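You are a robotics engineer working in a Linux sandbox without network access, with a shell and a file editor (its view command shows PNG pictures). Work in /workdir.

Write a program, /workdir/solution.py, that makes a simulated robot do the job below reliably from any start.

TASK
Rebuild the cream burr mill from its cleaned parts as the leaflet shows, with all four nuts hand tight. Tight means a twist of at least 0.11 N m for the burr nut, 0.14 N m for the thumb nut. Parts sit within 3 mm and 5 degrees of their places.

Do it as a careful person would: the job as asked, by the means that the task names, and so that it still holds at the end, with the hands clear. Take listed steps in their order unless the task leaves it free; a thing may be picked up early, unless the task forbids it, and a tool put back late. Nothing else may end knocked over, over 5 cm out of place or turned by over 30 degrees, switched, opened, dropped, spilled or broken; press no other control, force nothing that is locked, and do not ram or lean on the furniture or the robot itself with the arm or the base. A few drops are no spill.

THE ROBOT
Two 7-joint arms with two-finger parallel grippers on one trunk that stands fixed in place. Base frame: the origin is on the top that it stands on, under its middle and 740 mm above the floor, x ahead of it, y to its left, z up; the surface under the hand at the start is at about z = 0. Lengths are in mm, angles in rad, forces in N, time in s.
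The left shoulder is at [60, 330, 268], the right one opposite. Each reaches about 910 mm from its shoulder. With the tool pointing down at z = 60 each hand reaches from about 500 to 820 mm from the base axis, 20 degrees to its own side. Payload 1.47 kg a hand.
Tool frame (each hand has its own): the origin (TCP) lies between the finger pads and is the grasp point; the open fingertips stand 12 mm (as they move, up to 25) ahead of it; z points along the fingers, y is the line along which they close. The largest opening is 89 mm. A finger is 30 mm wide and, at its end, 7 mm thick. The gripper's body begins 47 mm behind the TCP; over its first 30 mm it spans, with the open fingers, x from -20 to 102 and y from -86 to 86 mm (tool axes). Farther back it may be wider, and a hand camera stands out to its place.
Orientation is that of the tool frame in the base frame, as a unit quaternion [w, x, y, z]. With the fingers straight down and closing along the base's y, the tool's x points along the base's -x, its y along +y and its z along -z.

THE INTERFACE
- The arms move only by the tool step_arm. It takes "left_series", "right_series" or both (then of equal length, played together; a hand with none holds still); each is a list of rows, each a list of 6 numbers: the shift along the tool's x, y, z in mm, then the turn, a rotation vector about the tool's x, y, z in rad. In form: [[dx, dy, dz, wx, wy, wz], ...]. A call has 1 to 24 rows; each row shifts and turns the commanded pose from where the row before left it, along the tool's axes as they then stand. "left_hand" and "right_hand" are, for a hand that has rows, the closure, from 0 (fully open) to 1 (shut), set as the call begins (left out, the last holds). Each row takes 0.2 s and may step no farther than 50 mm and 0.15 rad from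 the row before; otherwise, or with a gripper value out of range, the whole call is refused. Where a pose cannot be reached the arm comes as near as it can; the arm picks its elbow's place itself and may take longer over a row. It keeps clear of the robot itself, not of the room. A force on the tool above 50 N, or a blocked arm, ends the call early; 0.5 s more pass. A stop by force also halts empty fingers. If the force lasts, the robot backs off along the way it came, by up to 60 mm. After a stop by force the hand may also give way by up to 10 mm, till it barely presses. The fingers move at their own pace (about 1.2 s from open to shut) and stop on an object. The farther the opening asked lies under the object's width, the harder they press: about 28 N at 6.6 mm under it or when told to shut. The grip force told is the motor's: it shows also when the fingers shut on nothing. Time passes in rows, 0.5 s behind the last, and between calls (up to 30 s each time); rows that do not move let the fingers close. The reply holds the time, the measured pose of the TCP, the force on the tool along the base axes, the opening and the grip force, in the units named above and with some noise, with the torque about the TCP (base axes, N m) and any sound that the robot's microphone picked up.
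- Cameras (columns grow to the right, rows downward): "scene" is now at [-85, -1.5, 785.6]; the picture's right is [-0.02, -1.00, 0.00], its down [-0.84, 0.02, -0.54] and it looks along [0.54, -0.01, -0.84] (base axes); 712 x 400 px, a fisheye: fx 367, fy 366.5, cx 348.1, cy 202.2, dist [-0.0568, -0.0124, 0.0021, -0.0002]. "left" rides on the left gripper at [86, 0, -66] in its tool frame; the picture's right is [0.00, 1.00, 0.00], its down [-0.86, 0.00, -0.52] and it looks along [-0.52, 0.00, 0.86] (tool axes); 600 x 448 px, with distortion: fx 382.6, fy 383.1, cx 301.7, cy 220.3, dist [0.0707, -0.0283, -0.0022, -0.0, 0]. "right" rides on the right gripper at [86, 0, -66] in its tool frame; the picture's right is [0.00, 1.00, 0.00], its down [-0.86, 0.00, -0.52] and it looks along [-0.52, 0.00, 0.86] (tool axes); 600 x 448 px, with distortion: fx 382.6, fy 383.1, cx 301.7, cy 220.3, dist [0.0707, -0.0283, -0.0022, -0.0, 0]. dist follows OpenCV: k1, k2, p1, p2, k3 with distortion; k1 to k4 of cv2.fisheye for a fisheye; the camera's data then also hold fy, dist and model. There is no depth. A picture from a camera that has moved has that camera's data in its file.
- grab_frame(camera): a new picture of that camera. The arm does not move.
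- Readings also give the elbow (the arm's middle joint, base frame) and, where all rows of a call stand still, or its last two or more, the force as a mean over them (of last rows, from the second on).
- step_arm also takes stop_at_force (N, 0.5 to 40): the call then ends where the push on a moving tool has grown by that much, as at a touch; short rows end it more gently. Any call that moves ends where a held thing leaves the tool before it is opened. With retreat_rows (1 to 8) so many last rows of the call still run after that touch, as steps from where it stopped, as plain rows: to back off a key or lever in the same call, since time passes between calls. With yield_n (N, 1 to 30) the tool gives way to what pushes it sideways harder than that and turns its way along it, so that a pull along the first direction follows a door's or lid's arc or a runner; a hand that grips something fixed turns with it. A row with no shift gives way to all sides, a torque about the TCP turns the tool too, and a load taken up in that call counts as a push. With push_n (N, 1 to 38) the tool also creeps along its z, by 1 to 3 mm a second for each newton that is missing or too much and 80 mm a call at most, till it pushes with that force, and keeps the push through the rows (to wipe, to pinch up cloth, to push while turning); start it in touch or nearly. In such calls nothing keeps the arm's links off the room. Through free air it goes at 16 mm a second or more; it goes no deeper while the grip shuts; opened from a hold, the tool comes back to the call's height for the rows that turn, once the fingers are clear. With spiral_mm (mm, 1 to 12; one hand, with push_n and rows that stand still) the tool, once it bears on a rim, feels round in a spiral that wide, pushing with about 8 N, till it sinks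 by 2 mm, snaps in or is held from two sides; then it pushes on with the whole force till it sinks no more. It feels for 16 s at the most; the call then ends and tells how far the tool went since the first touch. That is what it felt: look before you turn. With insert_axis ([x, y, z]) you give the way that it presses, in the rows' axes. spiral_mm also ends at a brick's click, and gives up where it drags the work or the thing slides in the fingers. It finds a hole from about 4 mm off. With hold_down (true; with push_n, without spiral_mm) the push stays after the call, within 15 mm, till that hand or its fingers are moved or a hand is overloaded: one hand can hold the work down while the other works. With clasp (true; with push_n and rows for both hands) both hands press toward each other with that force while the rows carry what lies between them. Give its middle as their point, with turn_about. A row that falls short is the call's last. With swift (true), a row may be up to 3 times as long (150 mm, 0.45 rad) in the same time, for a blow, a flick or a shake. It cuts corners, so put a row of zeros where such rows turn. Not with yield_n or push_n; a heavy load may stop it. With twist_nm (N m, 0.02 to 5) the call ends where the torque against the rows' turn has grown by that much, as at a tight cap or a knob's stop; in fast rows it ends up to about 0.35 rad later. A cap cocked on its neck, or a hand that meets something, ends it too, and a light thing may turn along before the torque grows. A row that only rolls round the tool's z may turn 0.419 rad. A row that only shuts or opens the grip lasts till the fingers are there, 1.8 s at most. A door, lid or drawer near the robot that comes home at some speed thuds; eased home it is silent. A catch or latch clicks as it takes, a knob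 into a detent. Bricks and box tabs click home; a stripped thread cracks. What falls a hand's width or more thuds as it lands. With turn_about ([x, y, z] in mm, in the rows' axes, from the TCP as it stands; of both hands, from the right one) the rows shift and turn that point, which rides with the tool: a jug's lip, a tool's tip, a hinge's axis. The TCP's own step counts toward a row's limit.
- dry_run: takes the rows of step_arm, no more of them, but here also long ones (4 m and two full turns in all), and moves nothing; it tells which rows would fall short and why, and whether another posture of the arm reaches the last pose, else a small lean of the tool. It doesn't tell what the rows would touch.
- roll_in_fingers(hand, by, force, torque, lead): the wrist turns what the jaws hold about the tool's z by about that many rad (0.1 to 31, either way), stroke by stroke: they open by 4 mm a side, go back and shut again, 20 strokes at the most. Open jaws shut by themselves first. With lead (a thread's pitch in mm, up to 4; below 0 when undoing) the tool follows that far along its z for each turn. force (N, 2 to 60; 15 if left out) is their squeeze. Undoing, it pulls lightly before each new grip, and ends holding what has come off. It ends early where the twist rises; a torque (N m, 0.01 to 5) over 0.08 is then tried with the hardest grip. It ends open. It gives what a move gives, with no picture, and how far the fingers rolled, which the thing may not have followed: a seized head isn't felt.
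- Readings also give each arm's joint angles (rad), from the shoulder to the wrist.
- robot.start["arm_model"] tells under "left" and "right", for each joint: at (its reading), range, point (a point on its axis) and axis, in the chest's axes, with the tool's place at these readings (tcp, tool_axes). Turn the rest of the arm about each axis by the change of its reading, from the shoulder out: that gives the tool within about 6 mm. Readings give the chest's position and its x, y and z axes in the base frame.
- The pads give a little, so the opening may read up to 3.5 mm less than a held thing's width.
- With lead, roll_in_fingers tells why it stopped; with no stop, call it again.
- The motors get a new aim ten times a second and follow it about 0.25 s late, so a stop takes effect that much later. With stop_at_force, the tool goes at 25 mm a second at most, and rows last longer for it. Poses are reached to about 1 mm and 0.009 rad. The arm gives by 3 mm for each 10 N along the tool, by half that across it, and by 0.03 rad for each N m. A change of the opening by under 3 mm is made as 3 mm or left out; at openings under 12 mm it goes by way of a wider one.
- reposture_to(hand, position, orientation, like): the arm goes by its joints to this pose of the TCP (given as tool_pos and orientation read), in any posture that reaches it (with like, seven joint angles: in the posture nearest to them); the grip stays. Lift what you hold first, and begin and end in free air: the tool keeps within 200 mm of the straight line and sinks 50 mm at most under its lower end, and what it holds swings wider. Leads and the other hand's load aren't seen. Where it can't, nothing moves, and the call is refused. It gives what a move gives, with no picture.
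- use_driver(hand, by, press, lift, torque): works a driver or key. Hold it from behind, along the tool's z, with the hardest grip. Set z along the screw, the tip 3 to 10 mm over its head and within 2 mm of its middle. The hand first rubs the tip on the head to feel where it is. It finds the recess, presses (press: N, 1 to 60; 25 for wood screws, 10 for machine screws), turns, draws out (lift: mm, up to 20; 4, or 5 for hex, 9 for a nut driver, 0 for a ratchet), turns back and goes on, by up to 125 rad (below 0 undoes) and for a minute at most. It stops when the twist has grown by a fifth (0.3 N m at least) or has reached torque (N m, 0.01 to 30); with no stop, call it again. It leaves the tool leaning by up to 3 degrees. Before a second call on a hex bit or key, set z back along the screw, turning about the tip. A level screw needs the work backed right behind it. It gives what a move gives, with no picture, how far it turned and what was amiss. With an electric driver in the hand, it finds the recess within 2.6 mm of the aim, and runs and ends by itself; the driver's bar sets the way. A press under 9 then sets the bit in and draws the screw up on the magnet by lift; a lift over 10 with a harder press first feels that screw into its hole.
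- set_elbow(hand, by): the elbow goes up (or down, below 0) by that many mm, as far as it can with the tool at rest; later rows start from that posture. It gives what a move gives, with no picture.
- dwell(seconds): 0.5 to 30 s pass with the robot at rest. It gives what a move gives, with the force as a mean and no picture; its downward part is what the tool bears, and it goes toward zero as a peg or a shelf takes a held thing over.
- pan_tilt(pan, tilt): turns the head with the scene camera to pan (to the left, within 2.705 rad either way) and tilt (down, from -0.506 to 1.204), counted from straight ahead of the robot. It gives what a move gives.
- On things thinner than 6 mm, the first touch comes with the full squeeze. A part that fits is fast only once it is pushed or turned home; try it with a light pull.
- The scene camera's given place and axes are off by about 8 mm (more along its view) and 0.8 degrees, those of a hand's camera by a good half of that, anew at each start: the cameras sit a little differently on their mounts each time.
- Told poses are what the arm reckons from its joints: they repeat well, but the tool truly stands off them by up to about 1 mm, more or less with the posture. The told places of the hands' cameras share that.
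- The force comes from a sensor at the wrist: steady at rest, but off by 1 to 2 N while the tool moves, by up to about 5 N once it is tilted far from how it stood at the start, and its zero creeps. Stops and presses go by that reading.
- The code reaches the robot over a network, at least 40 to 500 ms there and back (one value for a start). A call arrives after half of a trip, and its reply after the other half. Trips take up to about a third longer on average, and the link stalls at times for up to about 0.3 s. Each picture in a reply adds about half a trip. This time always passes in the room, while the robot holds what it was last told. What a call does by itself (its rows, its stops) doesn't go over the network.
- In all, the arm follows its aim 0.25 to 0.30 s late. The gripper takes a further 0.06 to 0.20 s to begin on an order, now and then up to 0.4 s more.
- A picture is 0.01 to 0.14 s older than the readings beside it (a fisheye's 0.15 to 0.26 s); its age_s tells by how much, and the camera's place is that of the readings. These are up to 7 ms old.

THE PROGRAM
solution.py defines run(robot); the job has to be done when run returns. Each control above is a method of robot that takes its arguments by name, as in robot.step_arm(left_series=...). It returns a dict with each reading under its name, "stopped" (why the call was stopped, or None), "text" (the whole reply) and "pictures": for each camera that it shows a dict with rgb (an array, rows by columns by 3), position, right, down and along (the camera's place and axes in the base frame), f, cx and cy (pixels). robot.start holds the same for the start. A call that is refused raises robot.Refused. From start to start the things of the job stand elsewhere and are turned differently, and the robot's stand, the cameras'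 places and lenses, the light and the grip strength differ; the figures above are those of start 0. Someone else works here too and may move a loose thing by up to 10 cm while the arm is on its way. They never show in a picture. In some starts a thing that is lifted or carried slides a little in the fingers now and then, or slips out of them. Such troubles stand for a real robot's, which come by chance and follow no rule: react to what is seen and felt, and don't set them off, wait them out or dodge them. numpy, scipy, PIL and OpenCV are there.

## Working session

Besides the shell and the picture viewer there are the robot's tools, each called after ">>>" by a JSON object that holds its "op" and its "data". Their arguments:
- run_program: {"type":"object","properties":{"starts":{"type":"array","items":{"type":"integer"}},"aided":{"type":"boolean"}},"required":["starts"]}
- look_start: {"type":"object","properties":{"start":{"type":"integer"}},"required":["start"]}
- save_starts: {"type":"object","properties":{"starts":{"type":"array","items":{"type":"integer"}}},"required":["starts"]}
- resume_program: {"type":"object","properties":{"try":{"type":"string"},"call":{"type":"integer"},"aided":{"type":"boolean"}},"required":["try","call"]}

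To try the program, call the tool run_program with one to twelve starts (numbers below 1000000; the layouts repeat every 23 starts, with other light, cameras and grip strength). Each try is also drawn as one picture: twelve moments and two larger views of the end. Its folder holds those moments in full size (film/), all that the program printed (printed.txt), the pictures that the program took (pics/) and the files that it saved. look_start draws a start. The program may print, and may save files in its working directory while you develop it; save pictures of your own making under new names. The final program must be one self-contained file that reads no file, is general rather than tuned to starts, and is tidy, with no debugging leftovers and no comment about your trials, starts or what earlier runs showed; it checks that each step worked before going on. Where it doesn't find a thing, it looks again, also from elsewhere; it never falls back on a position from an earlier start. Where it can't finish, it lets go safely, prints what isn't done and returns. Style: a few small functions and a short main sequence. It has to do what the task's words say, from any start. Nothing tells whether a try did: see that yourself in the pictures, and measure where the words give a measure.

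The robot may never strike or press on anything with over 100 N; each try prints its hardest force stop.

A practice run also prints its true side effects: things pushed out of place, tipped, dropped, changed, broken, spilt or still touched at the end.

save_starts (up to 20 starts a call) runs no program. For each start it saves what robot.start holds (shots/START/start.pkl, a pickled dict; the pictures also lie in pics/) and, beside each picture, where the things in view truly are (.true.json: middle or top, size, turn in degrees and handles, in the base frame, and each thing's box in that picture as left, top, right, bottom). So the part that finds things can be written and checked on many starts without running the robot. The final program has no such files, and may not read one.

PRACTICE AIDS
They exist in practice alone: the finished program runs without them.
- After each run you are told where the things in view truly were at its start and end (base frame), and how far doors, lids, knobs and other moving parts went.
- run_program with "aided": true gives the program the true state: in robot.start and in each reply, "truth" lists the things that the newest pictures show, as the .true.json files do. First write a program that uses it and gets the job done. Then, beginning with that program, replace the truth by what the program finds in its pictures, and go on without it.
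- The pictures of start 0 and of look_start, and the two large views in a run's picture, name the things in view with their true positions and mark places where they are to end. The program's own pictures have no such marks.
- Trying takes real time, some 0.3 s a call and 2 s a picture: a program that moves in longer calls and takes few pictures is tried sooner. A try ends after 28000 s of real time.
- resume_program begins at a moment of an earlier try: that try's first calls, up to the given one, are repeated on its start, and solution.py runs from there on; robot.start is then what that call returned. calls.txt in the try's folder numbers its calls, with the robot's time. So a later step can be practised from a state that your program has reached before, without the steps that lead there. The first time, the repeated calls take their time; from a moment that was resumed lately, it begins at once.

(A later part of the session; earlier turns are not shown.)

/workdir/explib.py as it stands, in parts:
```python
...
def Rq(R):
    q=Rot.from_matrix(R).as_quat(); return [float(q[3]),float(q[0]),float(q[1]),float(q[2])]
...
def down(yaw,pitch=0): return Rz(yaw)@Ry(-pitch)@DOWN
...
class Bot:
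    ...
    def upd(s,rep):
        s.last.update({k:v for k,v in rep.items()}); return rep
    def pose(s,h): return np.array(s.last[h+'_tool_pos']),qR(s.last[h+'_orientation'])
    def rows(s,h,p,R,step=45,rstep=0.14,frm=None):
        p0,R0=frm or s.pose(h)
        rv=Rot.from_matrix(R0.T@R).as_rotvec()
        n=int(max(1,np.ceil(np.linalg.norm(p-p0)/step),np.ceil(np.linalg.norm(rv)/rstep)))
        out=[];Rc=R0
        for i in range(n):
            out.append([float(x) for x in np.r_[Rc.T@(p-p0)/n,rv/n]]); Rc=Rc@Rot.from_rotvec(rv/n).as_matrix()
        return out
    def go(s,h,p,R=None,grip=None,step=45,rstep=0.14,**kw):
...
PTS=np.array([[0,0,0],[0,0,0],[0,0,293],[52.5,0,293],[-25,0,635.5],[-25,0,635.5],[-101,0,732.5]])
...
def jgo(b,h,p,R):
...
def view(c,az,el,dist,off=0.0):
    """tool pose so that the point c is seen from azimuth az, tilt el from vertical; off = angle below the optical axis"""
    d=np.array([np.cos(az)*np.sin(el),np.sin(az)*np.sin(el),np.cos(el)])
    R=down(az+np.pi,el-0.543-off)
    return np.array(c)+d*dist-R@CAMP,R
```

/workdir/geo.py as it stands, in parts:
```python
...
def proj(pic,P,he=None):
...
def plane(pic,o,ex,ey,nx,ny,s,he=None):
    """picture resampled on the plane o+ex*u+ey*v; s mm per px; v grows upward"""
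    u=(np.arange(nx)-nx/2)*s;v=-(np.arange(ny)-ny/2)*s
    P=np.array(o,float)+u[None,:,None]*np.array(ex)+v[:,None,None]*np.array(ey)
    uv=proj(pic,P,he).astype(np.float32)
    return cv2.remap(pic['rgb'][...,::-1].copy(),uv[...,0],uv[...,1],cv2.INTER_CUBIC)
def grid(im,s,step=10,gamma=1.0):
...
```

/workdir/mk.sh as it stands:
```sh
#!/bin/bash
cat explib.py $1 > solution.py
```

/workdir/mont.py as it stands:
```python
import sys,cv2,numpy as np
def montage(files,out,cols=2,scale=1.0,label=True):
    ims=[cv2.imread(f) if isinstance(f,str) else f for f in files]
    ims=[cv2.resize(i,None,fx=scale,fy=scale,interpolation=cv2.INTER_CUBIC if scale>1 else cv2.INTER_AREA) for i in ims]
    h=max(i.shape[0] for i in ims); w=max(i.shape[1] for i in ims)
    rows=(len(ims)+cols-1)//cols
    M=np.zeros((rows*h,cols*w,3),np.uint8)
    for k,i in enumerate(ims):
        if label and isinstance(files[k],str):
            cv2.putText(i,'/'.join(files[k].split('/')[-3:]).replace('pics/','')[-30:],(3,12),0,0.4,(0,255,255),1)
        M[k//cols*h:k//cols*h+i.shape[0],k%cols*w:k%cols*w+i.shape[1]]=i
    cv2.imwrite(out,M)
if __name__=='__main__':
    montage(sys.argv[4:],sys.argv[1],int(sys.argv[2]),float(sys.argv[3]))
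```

View /workdir/v/a.png

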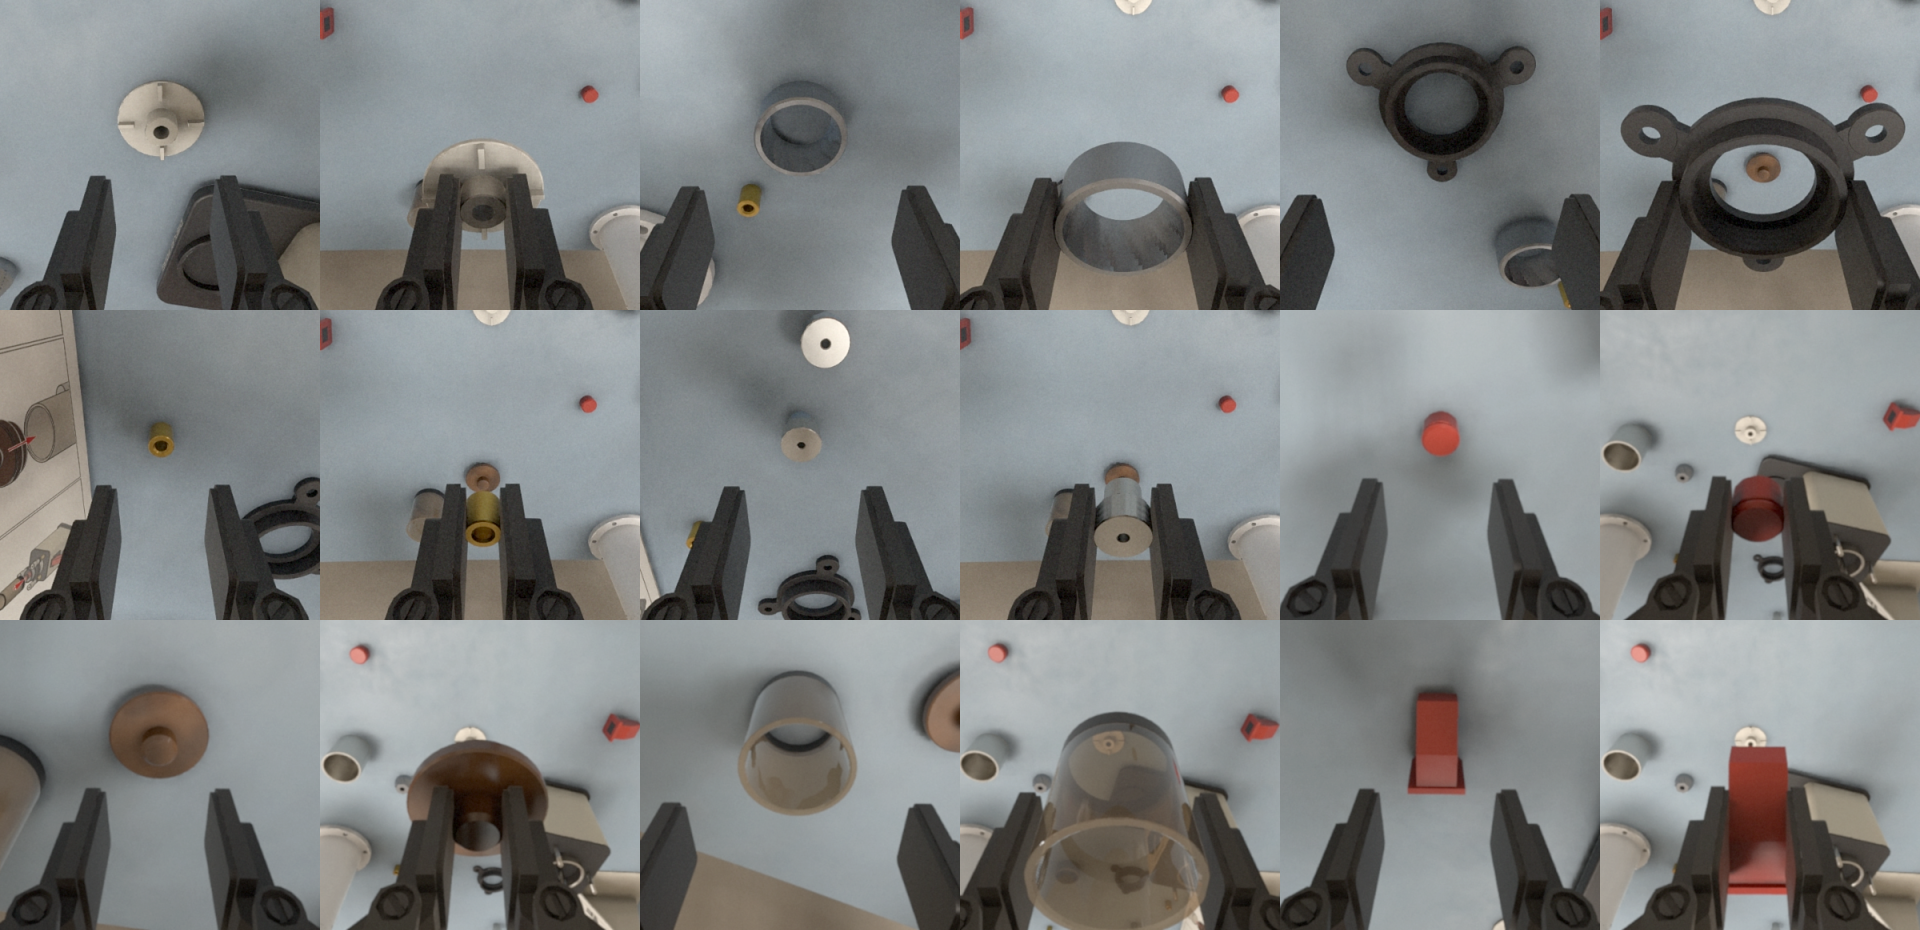

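```bash
cd /workdir; cat > e4.py <<'E'
def run(robot):
    b=Bot(robot)
    h='right'
    jgo(b,'left',[330,250,350],down(2.))
    jgo(b,h,[260,-280,200],down(2.))
    rep=robot.dry_run(right_series=b.rows(h,np.array([184,-222,27.]),down(2.),step=500)); print(rep)
    rep=robot.dry_run(right_series=b.rows(h,np.array([100,-100,227.]),down(2.),step=100)); print(rep)
    rep=robot.dry_run(right_series=b.rows(h,np.array([260,-280,27.]),down(2.),step=100)); print(rep)
    p=[184,-222,100.]
    rep=b.upd(robot.reposture_to(hand=h,position=p,orientation=Rq(down(4.)))); print(rep['text'])
    rep=robot.dry_run(right_series=[[0,0,70,0,0,0]]); print(rep)
    jgo(b,h,[260,-280,200],down(2.))
    print('through the mill')
    jgo(b,h,[260,-190,150],down(2.9))
    jgo(b,h,[570,-260,150],down(2.9))
    print(b.last['text'][:300])
    jgo(b,h,b.pose(h)[0]+[0,0,150],down(2.9))
    print('into the leaflet')
    jgo(b,h,[583,-560,330],down(2.9))
    jgo(b,h,[583,-560,230],down(2.9))
    print(b.last['text'][:300])
    print('into the wall')
    jgo(b,'left',[330,430,350],down(2.))
    jgo(b,'left',[330,480,350],down(2.))
    print(b.last['text'][:300])
E
./mk.sh e4.py
```

```text
(no output)
```

>>> {"op": "run_program", "data": {"starts": [2], "aided": true}}

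```text
start 2: the program ran to its end; ended at 24 s after 15 calls; force stops 0; side effects: none; picture: runs/007_start2/film.png
truly, at the start (base frame, mm): burr mill middle [416.0, -218.0, 86.0], turned -106.0 degrees; dosing cup middle [135.0, -108.0, 26.0], turned -9.0 degrees; chute middle [544.0, -63.0, 17.0], turned 77.0 degrees; sweeper wheel middle [317.0, -91.0, 7.0], turned -90.0 degrees; cone burr middle [184.0, -222.0, 10.0], turned 46.0 degrees; burr carrier middle [354.0, -415.0, 8.0], turned 48.0 degrees; spacer middle [448.0, -506.0, 8.0], turned 155.0 degrees; bean tube middle [422.0, 234.0, 35.0], turned -76.0 degrees; bean tube stopper middle [328.0, 176.0, 15.0], turned 106.0 degrees; burr nut middle [177.0, 42.0, 9.0], turned 14.0 degrees; thumb nut middle [374.0, -593.0, 13.0], turned 116.0 degrees; thumb nut middle [363.0, -646.0, 13.0], turned 77.0 degrees; leaflet middle [583.0, -607.0, 133.0], turned -93.0 degrees
truly, at the end (base frame, mm): burr mill middle [416.0, -218.0, 86.0], turned -106.0 degrees; dosing cup middle [135.0, -108.0, 26.0], turned -9.0 degrees; chute middle [544.0, -63.0, 17.0], turned 77.0 degrees; sweeper wheel middle [317.0, -91.0, 7.0], turned -90.0 degrees; cone burr middle [184.0, -222.0, 10.0], turned 46.0 degrees; burr carrier middle [354.0, -415.0, 8.0], turned 48.0 degrees; ring burr middle [232.0, -391.0, 11.0], turned 110.0 degrees; spacer middle [168.0, -386.0, 8.0], turned -153.0 degrees; spacer middle [175.0, -603.0, 8.0], turned -117.0 degrees; bean tube middle [422.0, 234.0, 35.0], turned -76.0 degrees; bean tube stopper middle [328.0, 176.0, 15.0], turned 106.0 degrees; burr nut middle [177.0, 42.0, 9.0], turned 14.0 degrees; thumb nut middle [180.0, -692.0, 13.0], turned 106.0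 degrees; thumb nut middle [374.0, -593.0, 13.0], turned 116.0 degrees; thumb nut middle [363.0, -646.0, 13.0], turned 77.0 degrees; leaflet middle [583.0, -607.0, 133.0], turned -93.0 degrees
6.0]}, {'name': 'bean tube', 'centre': [422.0, 234.0, 35.0], 'size': [58.0, 58.0, 70.0], 'yaw': -76.0, 'tilt': 0, 'foot_top_z': [0.0, 70.0]}, {'name': 'bean tube stopper', 'centre': [328.0, 176.0, 15.0], 'size': [58.0, 58.0, 30.0], 'yaw': 106.0, 'tilt': 0, 'foot_top_z': [0.0, 30.0]}, {'name': 'burr nut', 'centre': [177.0, 42.0, 9.0], 'size': [21.0, 21.0, 17.0], 'yaw': 14.0, 'tilt': 0, 'foot_top_z': [0.0, 17.0]}, {'name': 'thumb nut', 'centre': [374.0, -593.0, 13.0], 'size': [22.0, 22.0, 25.0], 'yaw': 116.0, 'tilt': 0, 'foot_top_z': [0.0, 25.0]}, {'name': 'thumb nut', 'centre': [363.0, -646.0, 13.0], 'size': [22.0, 22.0, 25.0], 'yaw': 77.0, 'tilt': 0, 'foot_top_z': [0.0, 25.0]}], 'pictures': {}}
jgo right [ 260. -280.  200.] dq [ 0.03 -0.   -0.02  0.   -0.02 -0.    0.02] dp [ 0.4  0.2 -0.4] t 2.9 None
through the mill
jgo right [ 260. -190.  150.] dq [ 0.02  0.   -0.02 -0.   -0.02  0.    0.02] dp [-0.2  0.3  0.1] t 1.7 None
jgo right [ 570. -260.  150.] dq [-0.   -0.    0.   -0.   -0.   -0.    0.01] dp [ 0.5 -0.1  0.3] t 2.4 None
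clock: 15.6
left_tool_pos: [330.0, 249.8, 349.8]
left_orientation: [-0.001, 0.842, -0.54, -0.001]
left_ft_force: [0.9, 0.3, 0.4]
left_ft_torque: [-0.04, 0.12, 0.01]
left_finger_gap: 88.7
left_gripper_force: 0.0
left_joint angles: [0.29, -0.663, 0.0, 2.269, -0.002, 1.538, -0.85]
left_elbow: [-72.9, 3
jgo right [ 570.5 -260.1  300.3] dq [-0. -0.  0.  0. -0. -0.  0.] dp [ 0.  -0.3  0.2] t 1.5 None
into the leaflet
jgo right [ 583. -560.  330.] dq [ 0.   -0.   -0.01  0.01  0.   -0.   -0.  ] dp [-0.6 -1.  -0.5] t 2.0 None
jgo right [ 583. -560.  230.] dq [ 0.01 -0.   -0.01  0.01  0.   -0.    0.  ] dp [-0.4  0.  -0.2] t 1.4 None
clock: 20.5
left_tool_pos: [330.1, 249.9, 350.0]
left_orientation: [0.0, 0.842, -0.54, -0.001]
left_ft_force: [0.2, 0.4, 0.0]
left_ft_torque: [-0.05, 0.02, 0.01]
left_finger_gap: 88.7
left_gripper_force: 0.0
left_joint angles: [0.29, -0.663, 0.0, 2.269, -0.002, 1.538, -0.85]
left_elbow: [-72.9, 369.
into the wall
jgo left [330. 430. 350.] dq [ 0.01  0.   -0.01  0.   -0.01 -0.    0.01] dp [ 0.2  0.3 -0.6] t 2.0 None
jgo left [330. 480. 350.] dq [ 0.02 -0.   -0.02 -0.   -0.01  0.    0.01] dp [-0.3  0.4  0.2] t 1.3 None
clock: 23.8
left_tool_pos: [329.7, 480.4, 350.2]
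left_orientation: [0.001, 0.842, -0.54, 0.0]
left_ft_force: [0.3, 0.2, 0.4]
left_ft_torque: [-0.02, 0.04, 0.0]
left_finger_gap: 88.7
left_gripper_force: 0.0
left_joint angles: [-0.485, -0.571, -0.017, 2.21, -0.009, 1.504, -1.639]
left_elbow: [-40.9, 2
```

```bash
cd /workdir; grep -v -E '^(left|right|chest|head)' $(ls -d runs/* | tail -1)/printed.txt | sed "s/'truth.*//" | cut -c1-900; grep 'right_joint' $(ls -d runs/* | tail -1)/printed.txt | cut -c1-200
```

```text
jgo left [330. 250. 350.] dq [ 0.  0.  0. -0. -0.  0.  0.] dp [-0.5  0.1  0. ] t 2.7 None
jgo right [ 260. -280.  200.] dq [ 0.03 -0.01 -0.02  0.01 -0.02 -0.    0.02] dp [-0.7  0.3 -0.7] t 2.6 None
{'stopped': None, 'text': 'right hand would fall short: row 1 (row 1: joint 2, 4 at its end (1 is at the shoulder); short by 25.0 mm and 0.0 rad; another posture of the arm reaches the last pose)', 'right hand would fall short': 'row 1 (row 1: joint 2, 4 at its end (1 is at the shoulder); short by 25.0 mm and 0.0 rad; another posture of the arm reaches the last pose)', 
{'stopped': None, 'text': 'every row is in reach', 'every row is in reach': '', 
{'stopped': None, 'text': 'every row is in reach', 'every row is in reach': '', 
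clock: 8.6
{'stopped': None, 'text': 'right hand would fall short: row 1 (row 1: joint 2, 4 at its end (1 is at the shoulder); short by 28.0 mm and 0.0 rad; another posture of the arm reaches the last pose)', 'right hand would fall short': 'row 1 (row 1: joint 2, 4 at its end (1 is at the shoulder); short by 28.0 mm and 0.0 rad; another posture of the arm reaches the last pose)', 
jgo right [ 260. -280.  200.] dq [ 0.03 -0.   -0.02  0.   -0.02 -0.    0.02] dp [ 0.4  0.2 -0.4] t 2.9 None
through the mill
jgo right [ 260. -190.  150.] dq [ 0.02  0.   -0.02 -0.   -0.02  0.    0.02] dp [-0.2  0.3  0.1] t 1.7 None
jgo right [ 570. -260.  150.] dq [-0.   -0.    0.   -0.   -0.   -0.    0.01] dp [ 0.5 -0.1  0.3] t 2.4 None
clock: 15.6
jgo right [ 570.5 -260.1  300.3] dq [-0. -0.  0.  0. -0. -0.  0.] dp [ 0.  -0.3  0.2] t 1.5 None
into the leaflet
jgo right [ 583. -560.  330.] dq [ 0.   -0.   -0.01  0.01  0.   -0.   -0.  ] dp [-0.6 -1.  -0.5] t 2.0 None
jgo right [ 583. -560.  230.] dq [ 0.01 -0.   -0.01  0.01  0.   -0.    0.  ] dp [-0.4  0.  -0.2] t 1.4 None
clock: 20.5
into the wall
jgo left [330. 430. 350.] dq [ 0.01  0.   -0.01  0.   -0.01 -0.    0.01] dp [ 0.2  0.3 -0.6] t 2.0 None
jgo left [330. 480. 350.] dq [ 0.02 -0.   -0.02 -0.   -0.01  0.    0.01] dp [-0.3  0.4  0.2] t 1.3 None
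clock: 23.8
right_joint angles: [1.447, -1.581, -0.948, 3.129, -0.946, 1.592, 0.572]
```

```bash
cd /workdir; cat > e4.py <<'E'
def run(robot):
    b=Bot(robot)
    h='right'
    jgo(b,'left',[330,250,350],down(2.))
    jgo(b,h,[260,-280,200],down(2.))
    b.upd(robot.step_arm(right_series=[[0]*6],right_hand=1))
    print('through the mill')
    jgo(b,h,[420,-90,70],down(2.9))
    jgo(b,h,[420,-350,70],down(2.9))
    print(b.last['text'][:30])
    b.go(h,b.pose(h)[0]+[0,0,200])
    print('onto the shaft')
    jgo(b,h,[446.6,-225.7,230],down(2.9))
    jgo(b,h,[446.6,-225.7,190],down(2.9))
    print(b.last['right_ft_force'])
    print('into the wall')
    for y in (480,520,560,600):
        jgo(b,'left',[330,y,350],down(2.))
        print(b.last['left_ft_force'])
        if b.last['stopped']: break
E
./mk.sh e4.py
```

```text
(no output)
```

>>> {"op": "run_program", "data": {"starts": [2]}}

```text
start 2: the program ran to its end; ended at 20 s after 10 calls; force stops 2, the hardest at 89 N; side effects: none; picture: runs/008_start2/film.png
truly, at the start (base frame, mm): burr mill middle [416.0, -218.0, 86.0], turned -106.0 degrees; dosing cup middle [135.0, -108.0, 26.0], turned -9.0 degrees; chute middle [544.0, -63.0, 17.0], turned 77.0 degrees; sweeper wheel middle [317.0, -91.0, 7.0], turned -90.0 degrees; cone burr middle [184.0, -222.0, 10.0], turned 46.0 degrees; burr carrier middle [354.0, -415.0, 8.0], turned 48.0 degrees; spacer middle [448.0, -506.0, 8.0], turned 155.0 degrees; bean tube middle [422.0, 234.0, 35.0], turned -76.0 degrees; bean tube stopper middle [328.0, 176.0, 15.0], turned 106.0 degrees; burr nut middle [177.0, 42.0, 9.0], turned 14.0 degrees; thumb nut middle [374.0, -593.0, 13.0], turned 116.0 degrees; thumb nut middle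 [363.0, -646.0, 13.0], turned 77.0 degrees; leaflet middle [583.0, -607.0, 133.0], turned -93.0 degrees
truly, at the end (base frame, mm): burr mill middle [413.0, -238.0, 86.0], turned -108.0 degrees; dosing cup middle [135.0, -108.0, 26.0], turned -9.0 degrees; chute middle [544.0, -63.0, 17.0], turned 77.0 degrees; sweeper wheel middle [317.0, -91.0, 7.0], turned -90.0 degrees; cone burr middle [184.0, -222.0, 10.0], turned 46.0 degrees; burr carrier middle [354.0, -415.0, 8.0], turned 48.0 degrees; ring burr middle [232.0, -391.0, 11.0], turned 110.0 degrees; spacer middle [168.0, -386.0, 8.0], turned -153.0 degrees; bean tube middle [422.0, 234.0, 35.0], turned -76.0 degrees; bean tube stopper middle [328.0, 176.0, 15.0], turned 106.0 degrees; burr nut middle [177.0, 42.0, 9.0], turned 14.0 degrees; thumb nut middle [363.0, -646.0, 13.0], turned 77.0 degrees; leaflet middle [583.0, -607.0, 133.0], turned -93.0 degrees
jgo left [330. 250. 350.] dq [ 0.  0.  0. -0. -0.  0.  0.] dp [-0.5  0.1  0. ] t 2.7 None
jgo right [ 260. -280.  200.] dq [ 0.03 -0.01 -0.02  0.01 -0.02 -0.    0.02] dp [-0.7  0.3 -0.7] t 2.6 None
through the mill
jgo right [420. -90.  70.] dq [-0.05  0.    0.05 -0.   -0.02  0.    0.02] dp [ 0.5  0.6 -0.2] t 2.6 None
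jgo right [ 420. -350.   70.] dq [ 0.49  0.12 -0.02 -0.21 -0.07  0.07  0.51] dp [ 29.8 185.1  18.2] t 1.5 stopped (right hand): the force on the tool passed its limit at 89 N (the readings are from after the stop); the commanded pose is now the measured one
clock: 11.6
left_tool_pos: [33
off right [ 449.8 -164.9  288.2] 5.738466694161425 0.008481801792101928
onto the shaft
jgo right [ 446.6 -225.7  230. ] dq [-0.01 -0.    0.01  0.   -0.   -0.    0.  ] dp [-0.6  0.  -0.2] t 1.3 None
jgo right [ 446.6 -225.7  190. ] dq [-0.01  0.    0.01 -0.    0.   -0.   -0.  ] dp [ 0.7 -0.1 -0.6] t 1.3 None
[-0.1, -0.2, 0.1]
into the wall
jgo left [330. 480. 350.] dq [ 0.02 -0.   -0.02 -0.   -0.01  0.    0.01] dp [0.1 0.3 0.1] t 2.1 None
[-0.2, 0.3, 0.5]
jgo left [330. 520. 350.] dq [ 0.05 -0.08  0.03  0.07 -0.04 -0.04  0.09] dp [  0.9 -21.4  -3.3] t 1.5 stopped (left hand): the force on the tool passed its limit at 62 N (the readings are from after the stop); the commanded pose is now the measured one
[0.0, 0.1, 0.3]
```

```bash
cd /workdir
cat > e5.py <<'E'
def run(robot):
    b=Bot(robot); P=[]
    def snap(name,h):
        b.upd(robot.dwell(seconds=0.5))
        rep=robot.grab_frame(camera=h)
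        P.append((name,rep['pictures'][h],dict(b.last,pictures=None)))
    jgo(b,'left',[330,250,350],down(2.))
    h='right'
    b.upd(robot.pan_tilt(pan=0,tilt=1.2))
    b.go(h,[330,-420,420])
    for c,az,el,d in (([0,0,150],0,1.3,520),([0,0,600],0,1.57,520),([0,0,150],-0.7,1.3,520),([0,0,650],-0.7,1.45,560)):
        p,R=view(c,az,el,d,-0.15)
        if jgo(b,h,p,R): snap('post',h)
    jgo(b,h,[330,-300,450],down(2.))
    for yaw,gp in ((-np.pi/2,0),(0.2,0),(0.2,1)):
        jgo(b,'left',[330,170,400],down(yaw+(0 if yaw>0 else 0)))
        b.upd(robot.step_arm(left_series=[[0]*6],left_hand=gp))
        p,R=view([330,170,500],-np.pi/2,1.5,400,-0.2)
        if jgo(b,h,p,R): snap('grip',h)
    b.upd(robot.step_arm(left_series=[[0]*6],left_hand=0))
    for pp,yaw in (([420,280,250],2.),([200,100,250],2.)):
        jgo(b,'left',pp,down(yaw))
        p,R=view([200,300,400],-np.pi/2+0.1,1.5,700,-0.2)
        if jgo(b,h,p,R): snap('arm',h)
        snap('arm','scene')
    pickle.dump(P,open('pics.pkl','wb'))
E
./mk.sh e5.py
```

```text
(no output)
```

>>> {"op": "run_program", "data": {"starts": [14], "aided": true}}

```text
start 14: the program ran to its end; ended at 55 s after 38 calls; force stops 0; side effects: none; picture: runs/009_start14/film.png
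truly, at the start (base frame, mm): burr mill middle [454.0, -161.0, 86.0], turned -76.0 degrees; dosing cup middle [233.0, -149.0, 26.0], turned -47.0 degrees; chute middle [492.0, -36.0, 17.0], turned -103.0 degrees; sweeper wheel middle [268.0, 42.0, 7.0], turned 113.0 degrees; cone burr middle [326.0, 178.0, 10.0], turned -86.0 degrees; burr carrier middle [211.0, -287.0, 8.0], turned -75.0 degrees; spacer middle [541.0, -289.0, 8.0], turned -136.0 degrees; bean tube middle [214.0, -47.0, 35.0], turned -111.0 degrees; bean tube stopper middle [204.0, 136.0, 15.0], turned -107.0 degrees; burr nut middle [386.0, 25.0, 9.0], turned -129.0 degrees; thumb nut middle [395.0, -351.0, 13.0], turned -117.0 degrees; thumb nut middle [451.0, -306.0, 13.0], turned 11.0 degrees; thumb nut middle [435.0, -448.0, 13.0], turned -48.0 degrees; leaflet middle [638.0, -569.0, 133.0], turned -90.0 degrees
truly, at the end (base frame, mm): burr mill middle [454.0, -161.0, 86.0], turned -76.0 degrees; dosing cup middle [233.0, -149.0, 26.0], turned -47.0 degrees; chute middle [492.0, -36.0, 17.0], turned -103.0 degrees; sweeper wheel middle [268.0, 42.0, 7.0], turned 113.0 degrees; cone burr middle [326.0, 178.0, 10.0], turned -86.0 degrees; burr carrier middle [211.0, -287.0, 8.0], turned -75.0 degrees; spacer middle [541.0, -289.0, 8.0], turned -136.0 degrees; bean tube middle [214.0, -47.0, 35.0], turned -111.0 degrees; bean tube stopper middle [204.0, 136.0, 15.0], turned -107.0 degrees; burr nut middle [386.0, 25.0, 9.0], turned -129.0 degrees; thumb nut middle [395.0, -351.0, 13.0], turned -117.0 degrees; thumb nut middle [451.0, -306.0, 13.0], turned 11.0 degrees; thumb nut middle [435.0, -448.0, 13.0], turned -48.0 degrees
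jgo left [330. 250. 350.] dq [-0.  0. -0. -0.  0.  0.  0.] dp [-0.7  0.5 -0.7] t 2.5 None
jgo right [396.08   0.   316.17] dq [ 0.01  0.   -0.   -0.01 -0.    0.   -0.  ] dp [-0.18  0.7  -0.17] t 3.1 None
no ik [426.05   0.   654.51]
jgo right [ 302.94 -255.16  316.17] dq [ 0.01 -0.   -0.01  0.    0.   -0.    0.  ] dp [-0.04  0.26 -0.77] t 2.6 None
no ik [ 348.9  -293.87  759.94]
jgo right [ 330. -300.  450.] dq [-0.03 -0.    0.01  0.    0.01 -0.   -0.01] dp [-0.4 -0.7  0. ] t 2.0 None
jgo left [330. 170. 400.] dq [ 0.02  0.   -0.01 -0.   -0.01  0.    0.01] dp [ 0.2 -0.5  0.6] t 4.3 None
jgo right [ 330.   -133.99  580.5 ] dq [ 0.03 -0.   -0.01  0.   -0.01 -0.02  0.  ] dp [0.3  0.59 0.  ] t 2.3 None
jgo left [330. 170. 400.] dq [ 0.03 -0.   -0.02  0.   -0.01 -0.    0.01] dp [ 0.   0.1 -0.5] t 6.2 None
jgo right [ 330.   -133.99  580.5 ] dq [ 0.03 -0.   -0.01  0.   -0.01 -0.02  0.  ] dp [ 0.3   0.59 -0.2 ] t 1.0 None
jgo left [330. 170. 400.] dq [ 0.03 -0.   -0.02  0.   -0.01 -0.    0.01] dp [ 0.   0.1 -0.5] t 1.3 None
jgo right [ 330.   -133.99  580.5 ] dq [ 0.03 -0.   -0.01  0.   -0.01 -0.02  0.  ] dp [ 0.3   0.59 -0.2 ] t 0.9 None
jgo left [420. 280. 250.] dq [-0.01 -0.    0.01  0.    0.   -0.   -0.  ] dp [-0.2  0.3 -0.9] t 2.5 None
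jgo right [ 260.22 -300.22  501.72] dq [ 0.04 -0.   -0.03  0.   -0.   -0.02  0.01] dp [ 0.18 -0.58 -0.22] t 1.8 None
jgo left [200. 100. 250.] dq [-0.02 -0.    0.02  0.    0.01 -0.   -0.01] dp [-0.9 -0.3 -0.2] t 2.2 None
jgo right [ 260.22 -300.22  501.72] dq [ 0.04  0.   -0.03  0.   -0.   -0.02  0.01] dp [ 0.38 -0.08 -0.12] t 1.0 None
```

```bash
cd /workdir; python3 - <<'E'
from geo import *
from mont import montage
import glob
P=pickle.load(open(sorted(glob.glob('runs/*'))[-1]+'/pics.pkl','rb'))
print([p[0] for p in P])
ims=[]
for n,pic,rep in P:
    d=np.array(pic['along'])*[1,1,0];d/=np.linalg.norm(d);ex=np.cross(d,[0,0,1])
    print(n,pic['position'],ex)
    if n=='post': ims.append(grid(plane(pic,[0,0,200 if pic['position'][2]<450 else 600],ex,[0,0,1],450,480,1.1),1.1,50,0.6))
    if n=='grip': ims.append(grid(plane(pic,np.array(rep['left_tool_pos'])+[0,0,100],ex,[0,0,1],450,480,0.65),0.65,20,0.6))
montage(ims,'v/a.png',4,1)
E
```

```text
['post', 'post', 'grip', 'grip', 'grip', 'arm', 'arm', 'arm', 'arm']
post [502.3   0.2 288.2] [-0.  1.  0.]
post [ 383.9 -322.9  288. ] [ 0.65  0.76 -0.  ]
grip [ 330.8 -229.3  526.8] [ 1. -0.  0.]
grip [ 330.9 -229.3  526.8] [ 1. -0.  0.]
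grip [ 330.9 -229.3  526.8] [ 1. -0.  0.]
arm [ 270.7 -395.5  448.1] [ 1.   0.1 -0. ]
arm [-100.3   -0.1  772.4] [-0. -1.  0.]
arm [ 270.7 -395.4  448.1] [ 1.   0.1 -0. ]
arm [-100.3   -0.1  772.4] [-0. -1.  0.]
```

View /workdir/v/a.png

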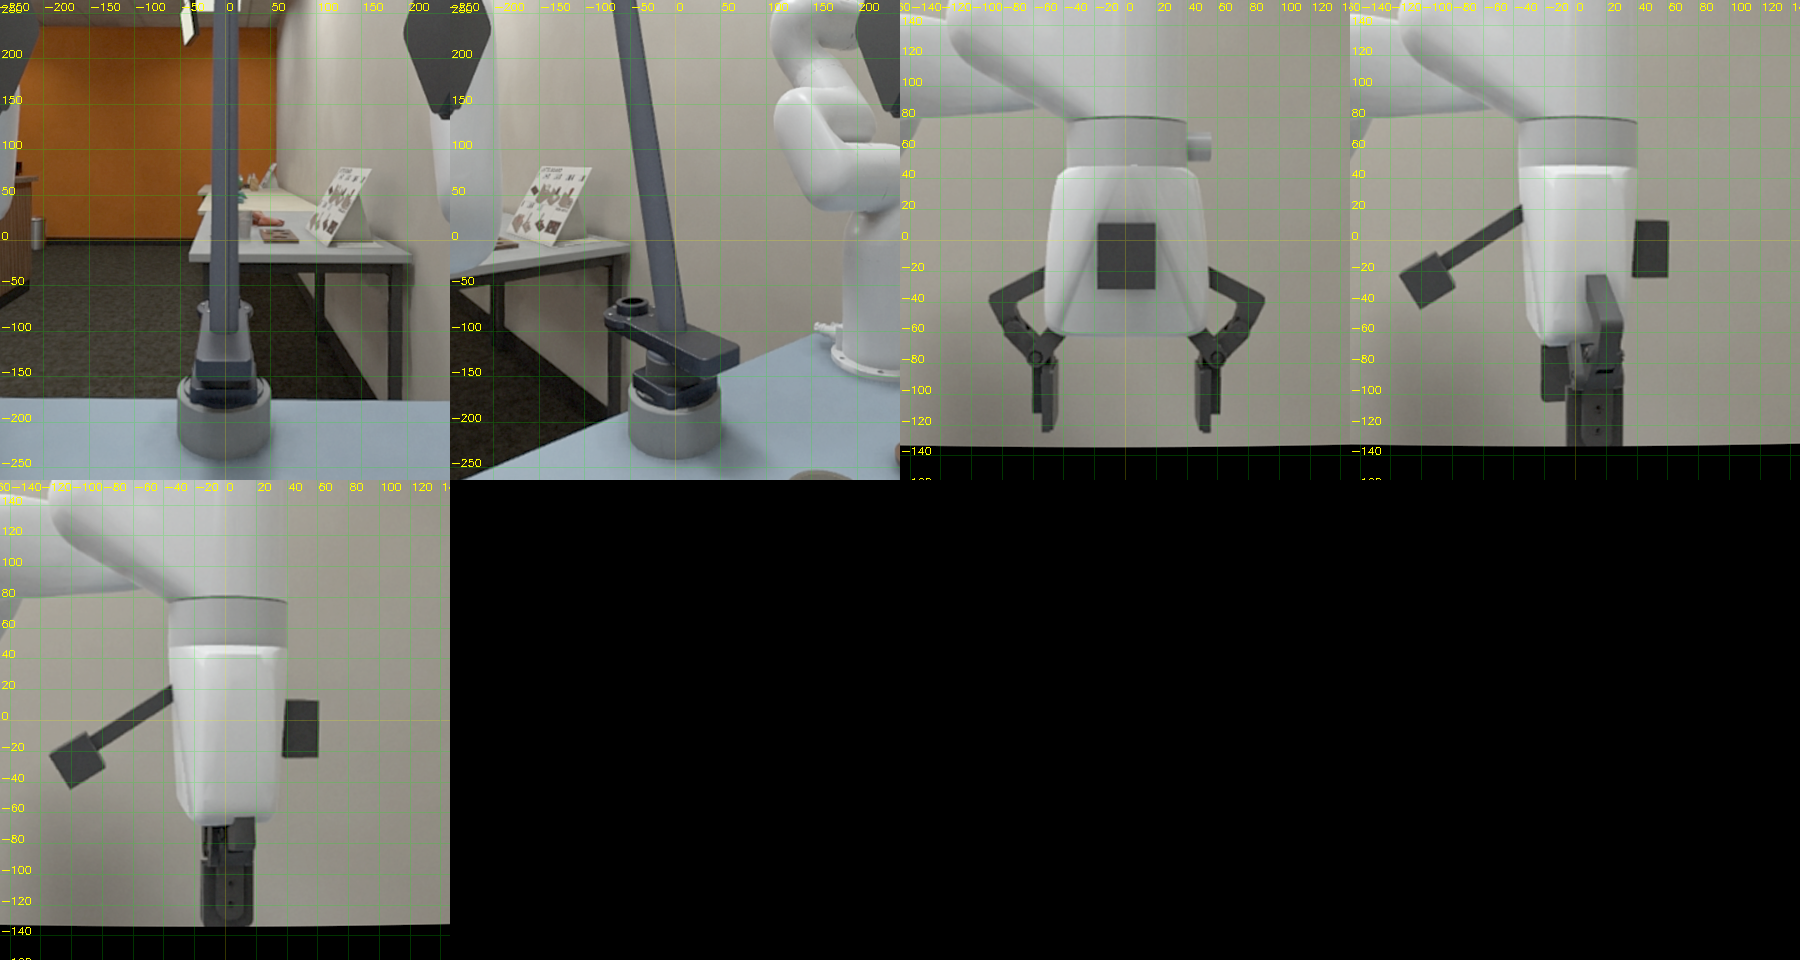

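```bash
cd /workdir
cat > arm0.py <<'E'
from geo import *
from mont import montage
import sys
CAPS=[ # link, a, b, radius  (pose with all joints at zero, origin at the shoulder)
(0,(0,0,-268),(0,0,-130),50),
(1,(0,0,-110),(0,10,-20),48),(1,(0,0,0),(0,50,0),48),
(2,(0,70,0),(0,70,70),42),(2,(0,60,80),(0,0,140),46),(2,(0,0,140),(0,0,200),44),
(3,(0,0,200),(52.5,-10,293),46),(3,(52.5,10,293),(52.5,-40,293),46),
(4,(52.5,-65,293),(-10,-65,360),38),(4,(-10,-55,360),(-25,0,420),44),(4,(-25,0,420),(-25,0,540),42),
(5,(-25,0,540),(-25,50,635),34),(5,(-25,50,635),(-25,0,635),36),
(6,(-25,0,635),(-101,0,650),40),(6,(-101,0,625),(-101,0,720),40),
]
def frames(h,q):
    sg=-1 if h=='left' else 1
    R=np.eye(3);t=np.array([60,-330*sg,268.]);F=[(R,t)]
    for i in range(7):
        a=np.array([0,0,sg*1.]) if i%2==0 else np.array([0,1.,0]);p=PTS[i]
        Ri=Rot.from_rotvec(a*q[i]).as_matrix();t=t+R@(p-Ri@p);R=R@Ri;F.append((R,t))
    return F
COL=[(0,0,255),(0,160,0),(255,0,0),(0,160,255),(255,0,255),(160,160,0),(0,0,0),(0,255,0)]
def over(pic,rep,CAPS,sc=1.3):
    im=cv2.resize(pic['rgb'][...,::-1],None,fx=sc,fy=sc)
    for h in ('left','right'):
        F=frames(h,rep[h+'_joint angles'])
        for L in range(8):
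            m=np.zeros(im.shape[:2],np.uint8)
            for l,a,b,r in CAPS:
                if l!=L: continue
                for s in np.linspace(0,1,8):
                    c=F[l][0]@(np.array(a)*(1-s)+np.array(b)*s)+F[l][1]
                    d=c-pic['position'];n=np.linalg.norm(d);d/=n
                    if d@pic['along']<0.55: continue
                    u=np.cross(d,[0.1,0.2,1]);u/=np.linalg.norm(u);v=np.cross(d,u);an=np.linspace(0,6.28,24)
                    uv=proj(pic,c+r*(np.outer(np.cos(an),u)+np.outer(np.sin(an),v)))*sc
                    cv2.fillPoly(m,[uv.astype(np.int32)],255)
            cs,_=cv2.findContours(m,cv2.RETR_EXTERNAL,cv2.CHAIN_APPROX_NONE);cv2.drawContours(im,cs,-1,COL[L],1)
    return im
def show(CAPS):
    P=pickle.load(open('runs/009_start14/pics.pkl','rb'))
    ims=[over(p[1],p[2],CAPS) for p in P if p[0]=='arm' and p[1]['model']!='fisheye']
    for s in (3,6,9,22):
        d=pickle.load(open(f'shots/{s}/start.pkl','rb'));ims.append(over(d['pictures']['scene'],d,CAPS))
    montage(ims,'v/a.png',2,1)
if __name__=='__main__': show(CAPS)
E
python3 arm0.py
```

```text
(no output)
```

View /workdir/v/a.png

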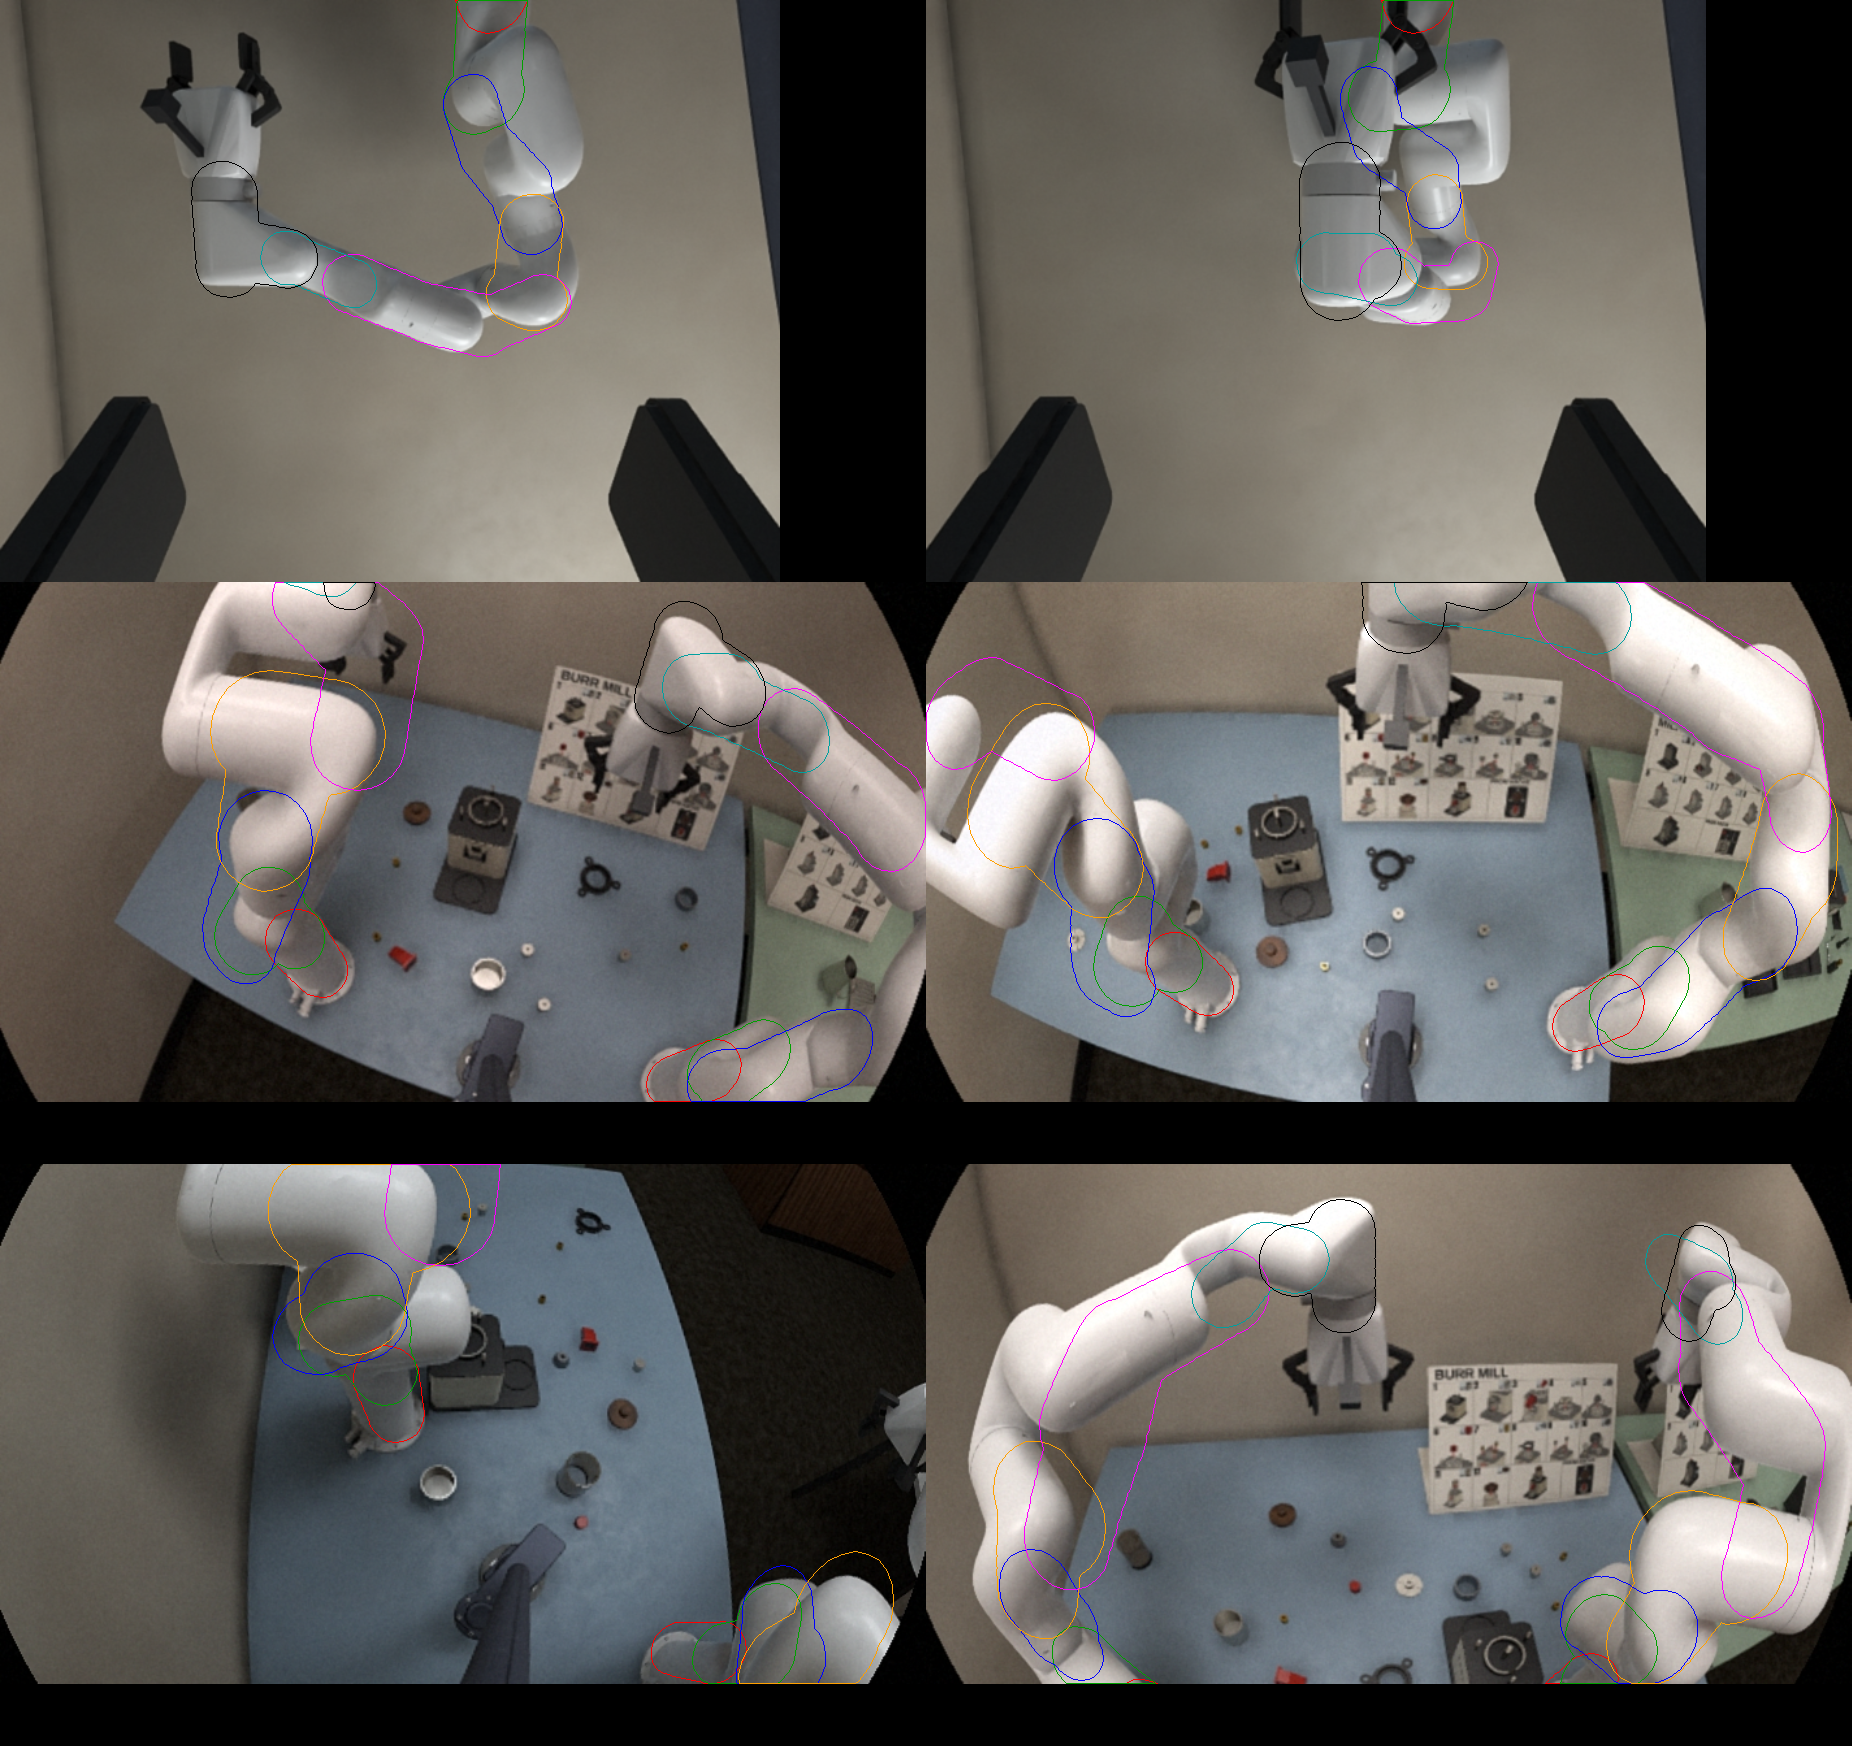

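```bash
cd /workdir; python3 - <<'E'
import re
s=open('arm0.py').read()
s=s.replace("c=F[l][0]@(np.array(a)*(1-s)+np.array(b)*s)+F[l][1]","c=F[l][0]@((np.array(a)*(1-s)+np.array(b)*s)*[1,-1 if h=='left' else 1,1])+F[l][1]")
a=s.index('(0,(0,0,-268)');b=s.index(']\ndef frames')
s=s[:a]+'''(0,(0,0,-268),(0,0,-130),47),
(1,(0,0,-110),(0,-5,0),46),(1,(0,-5,0),(0,60,0),46),
(2,(0,92,-8),(0,92,135),48),(2,(0,92,130),(0,0,130),48),(2,(0,0,130),(0,0,190),45),
(3,(0,0,190),(52.5,10,293),44),(3,(52.5,10,293),(52.5,-70,293),44),
(4,(52.5,-75,293),(-25,-75,385),40),(4,(-25,-70,395),(-25,0,395),43),(4,(-25,0,395),(-25,0,520),42),
(5,(-25,20,520),(-25,68,560),32),(5,(-25,68,560),(-25,68,640),32),
(6,(-25,60,635),(-25,0,635),38),(6,(-25,0,635),(-101,0,650),38),(6,(-101,0,635),(-101,0,720),40),
'''+s[b:]
open('arm0.py','w').write(s)
E
python3 arm0.py
```

```text
(no output)
```

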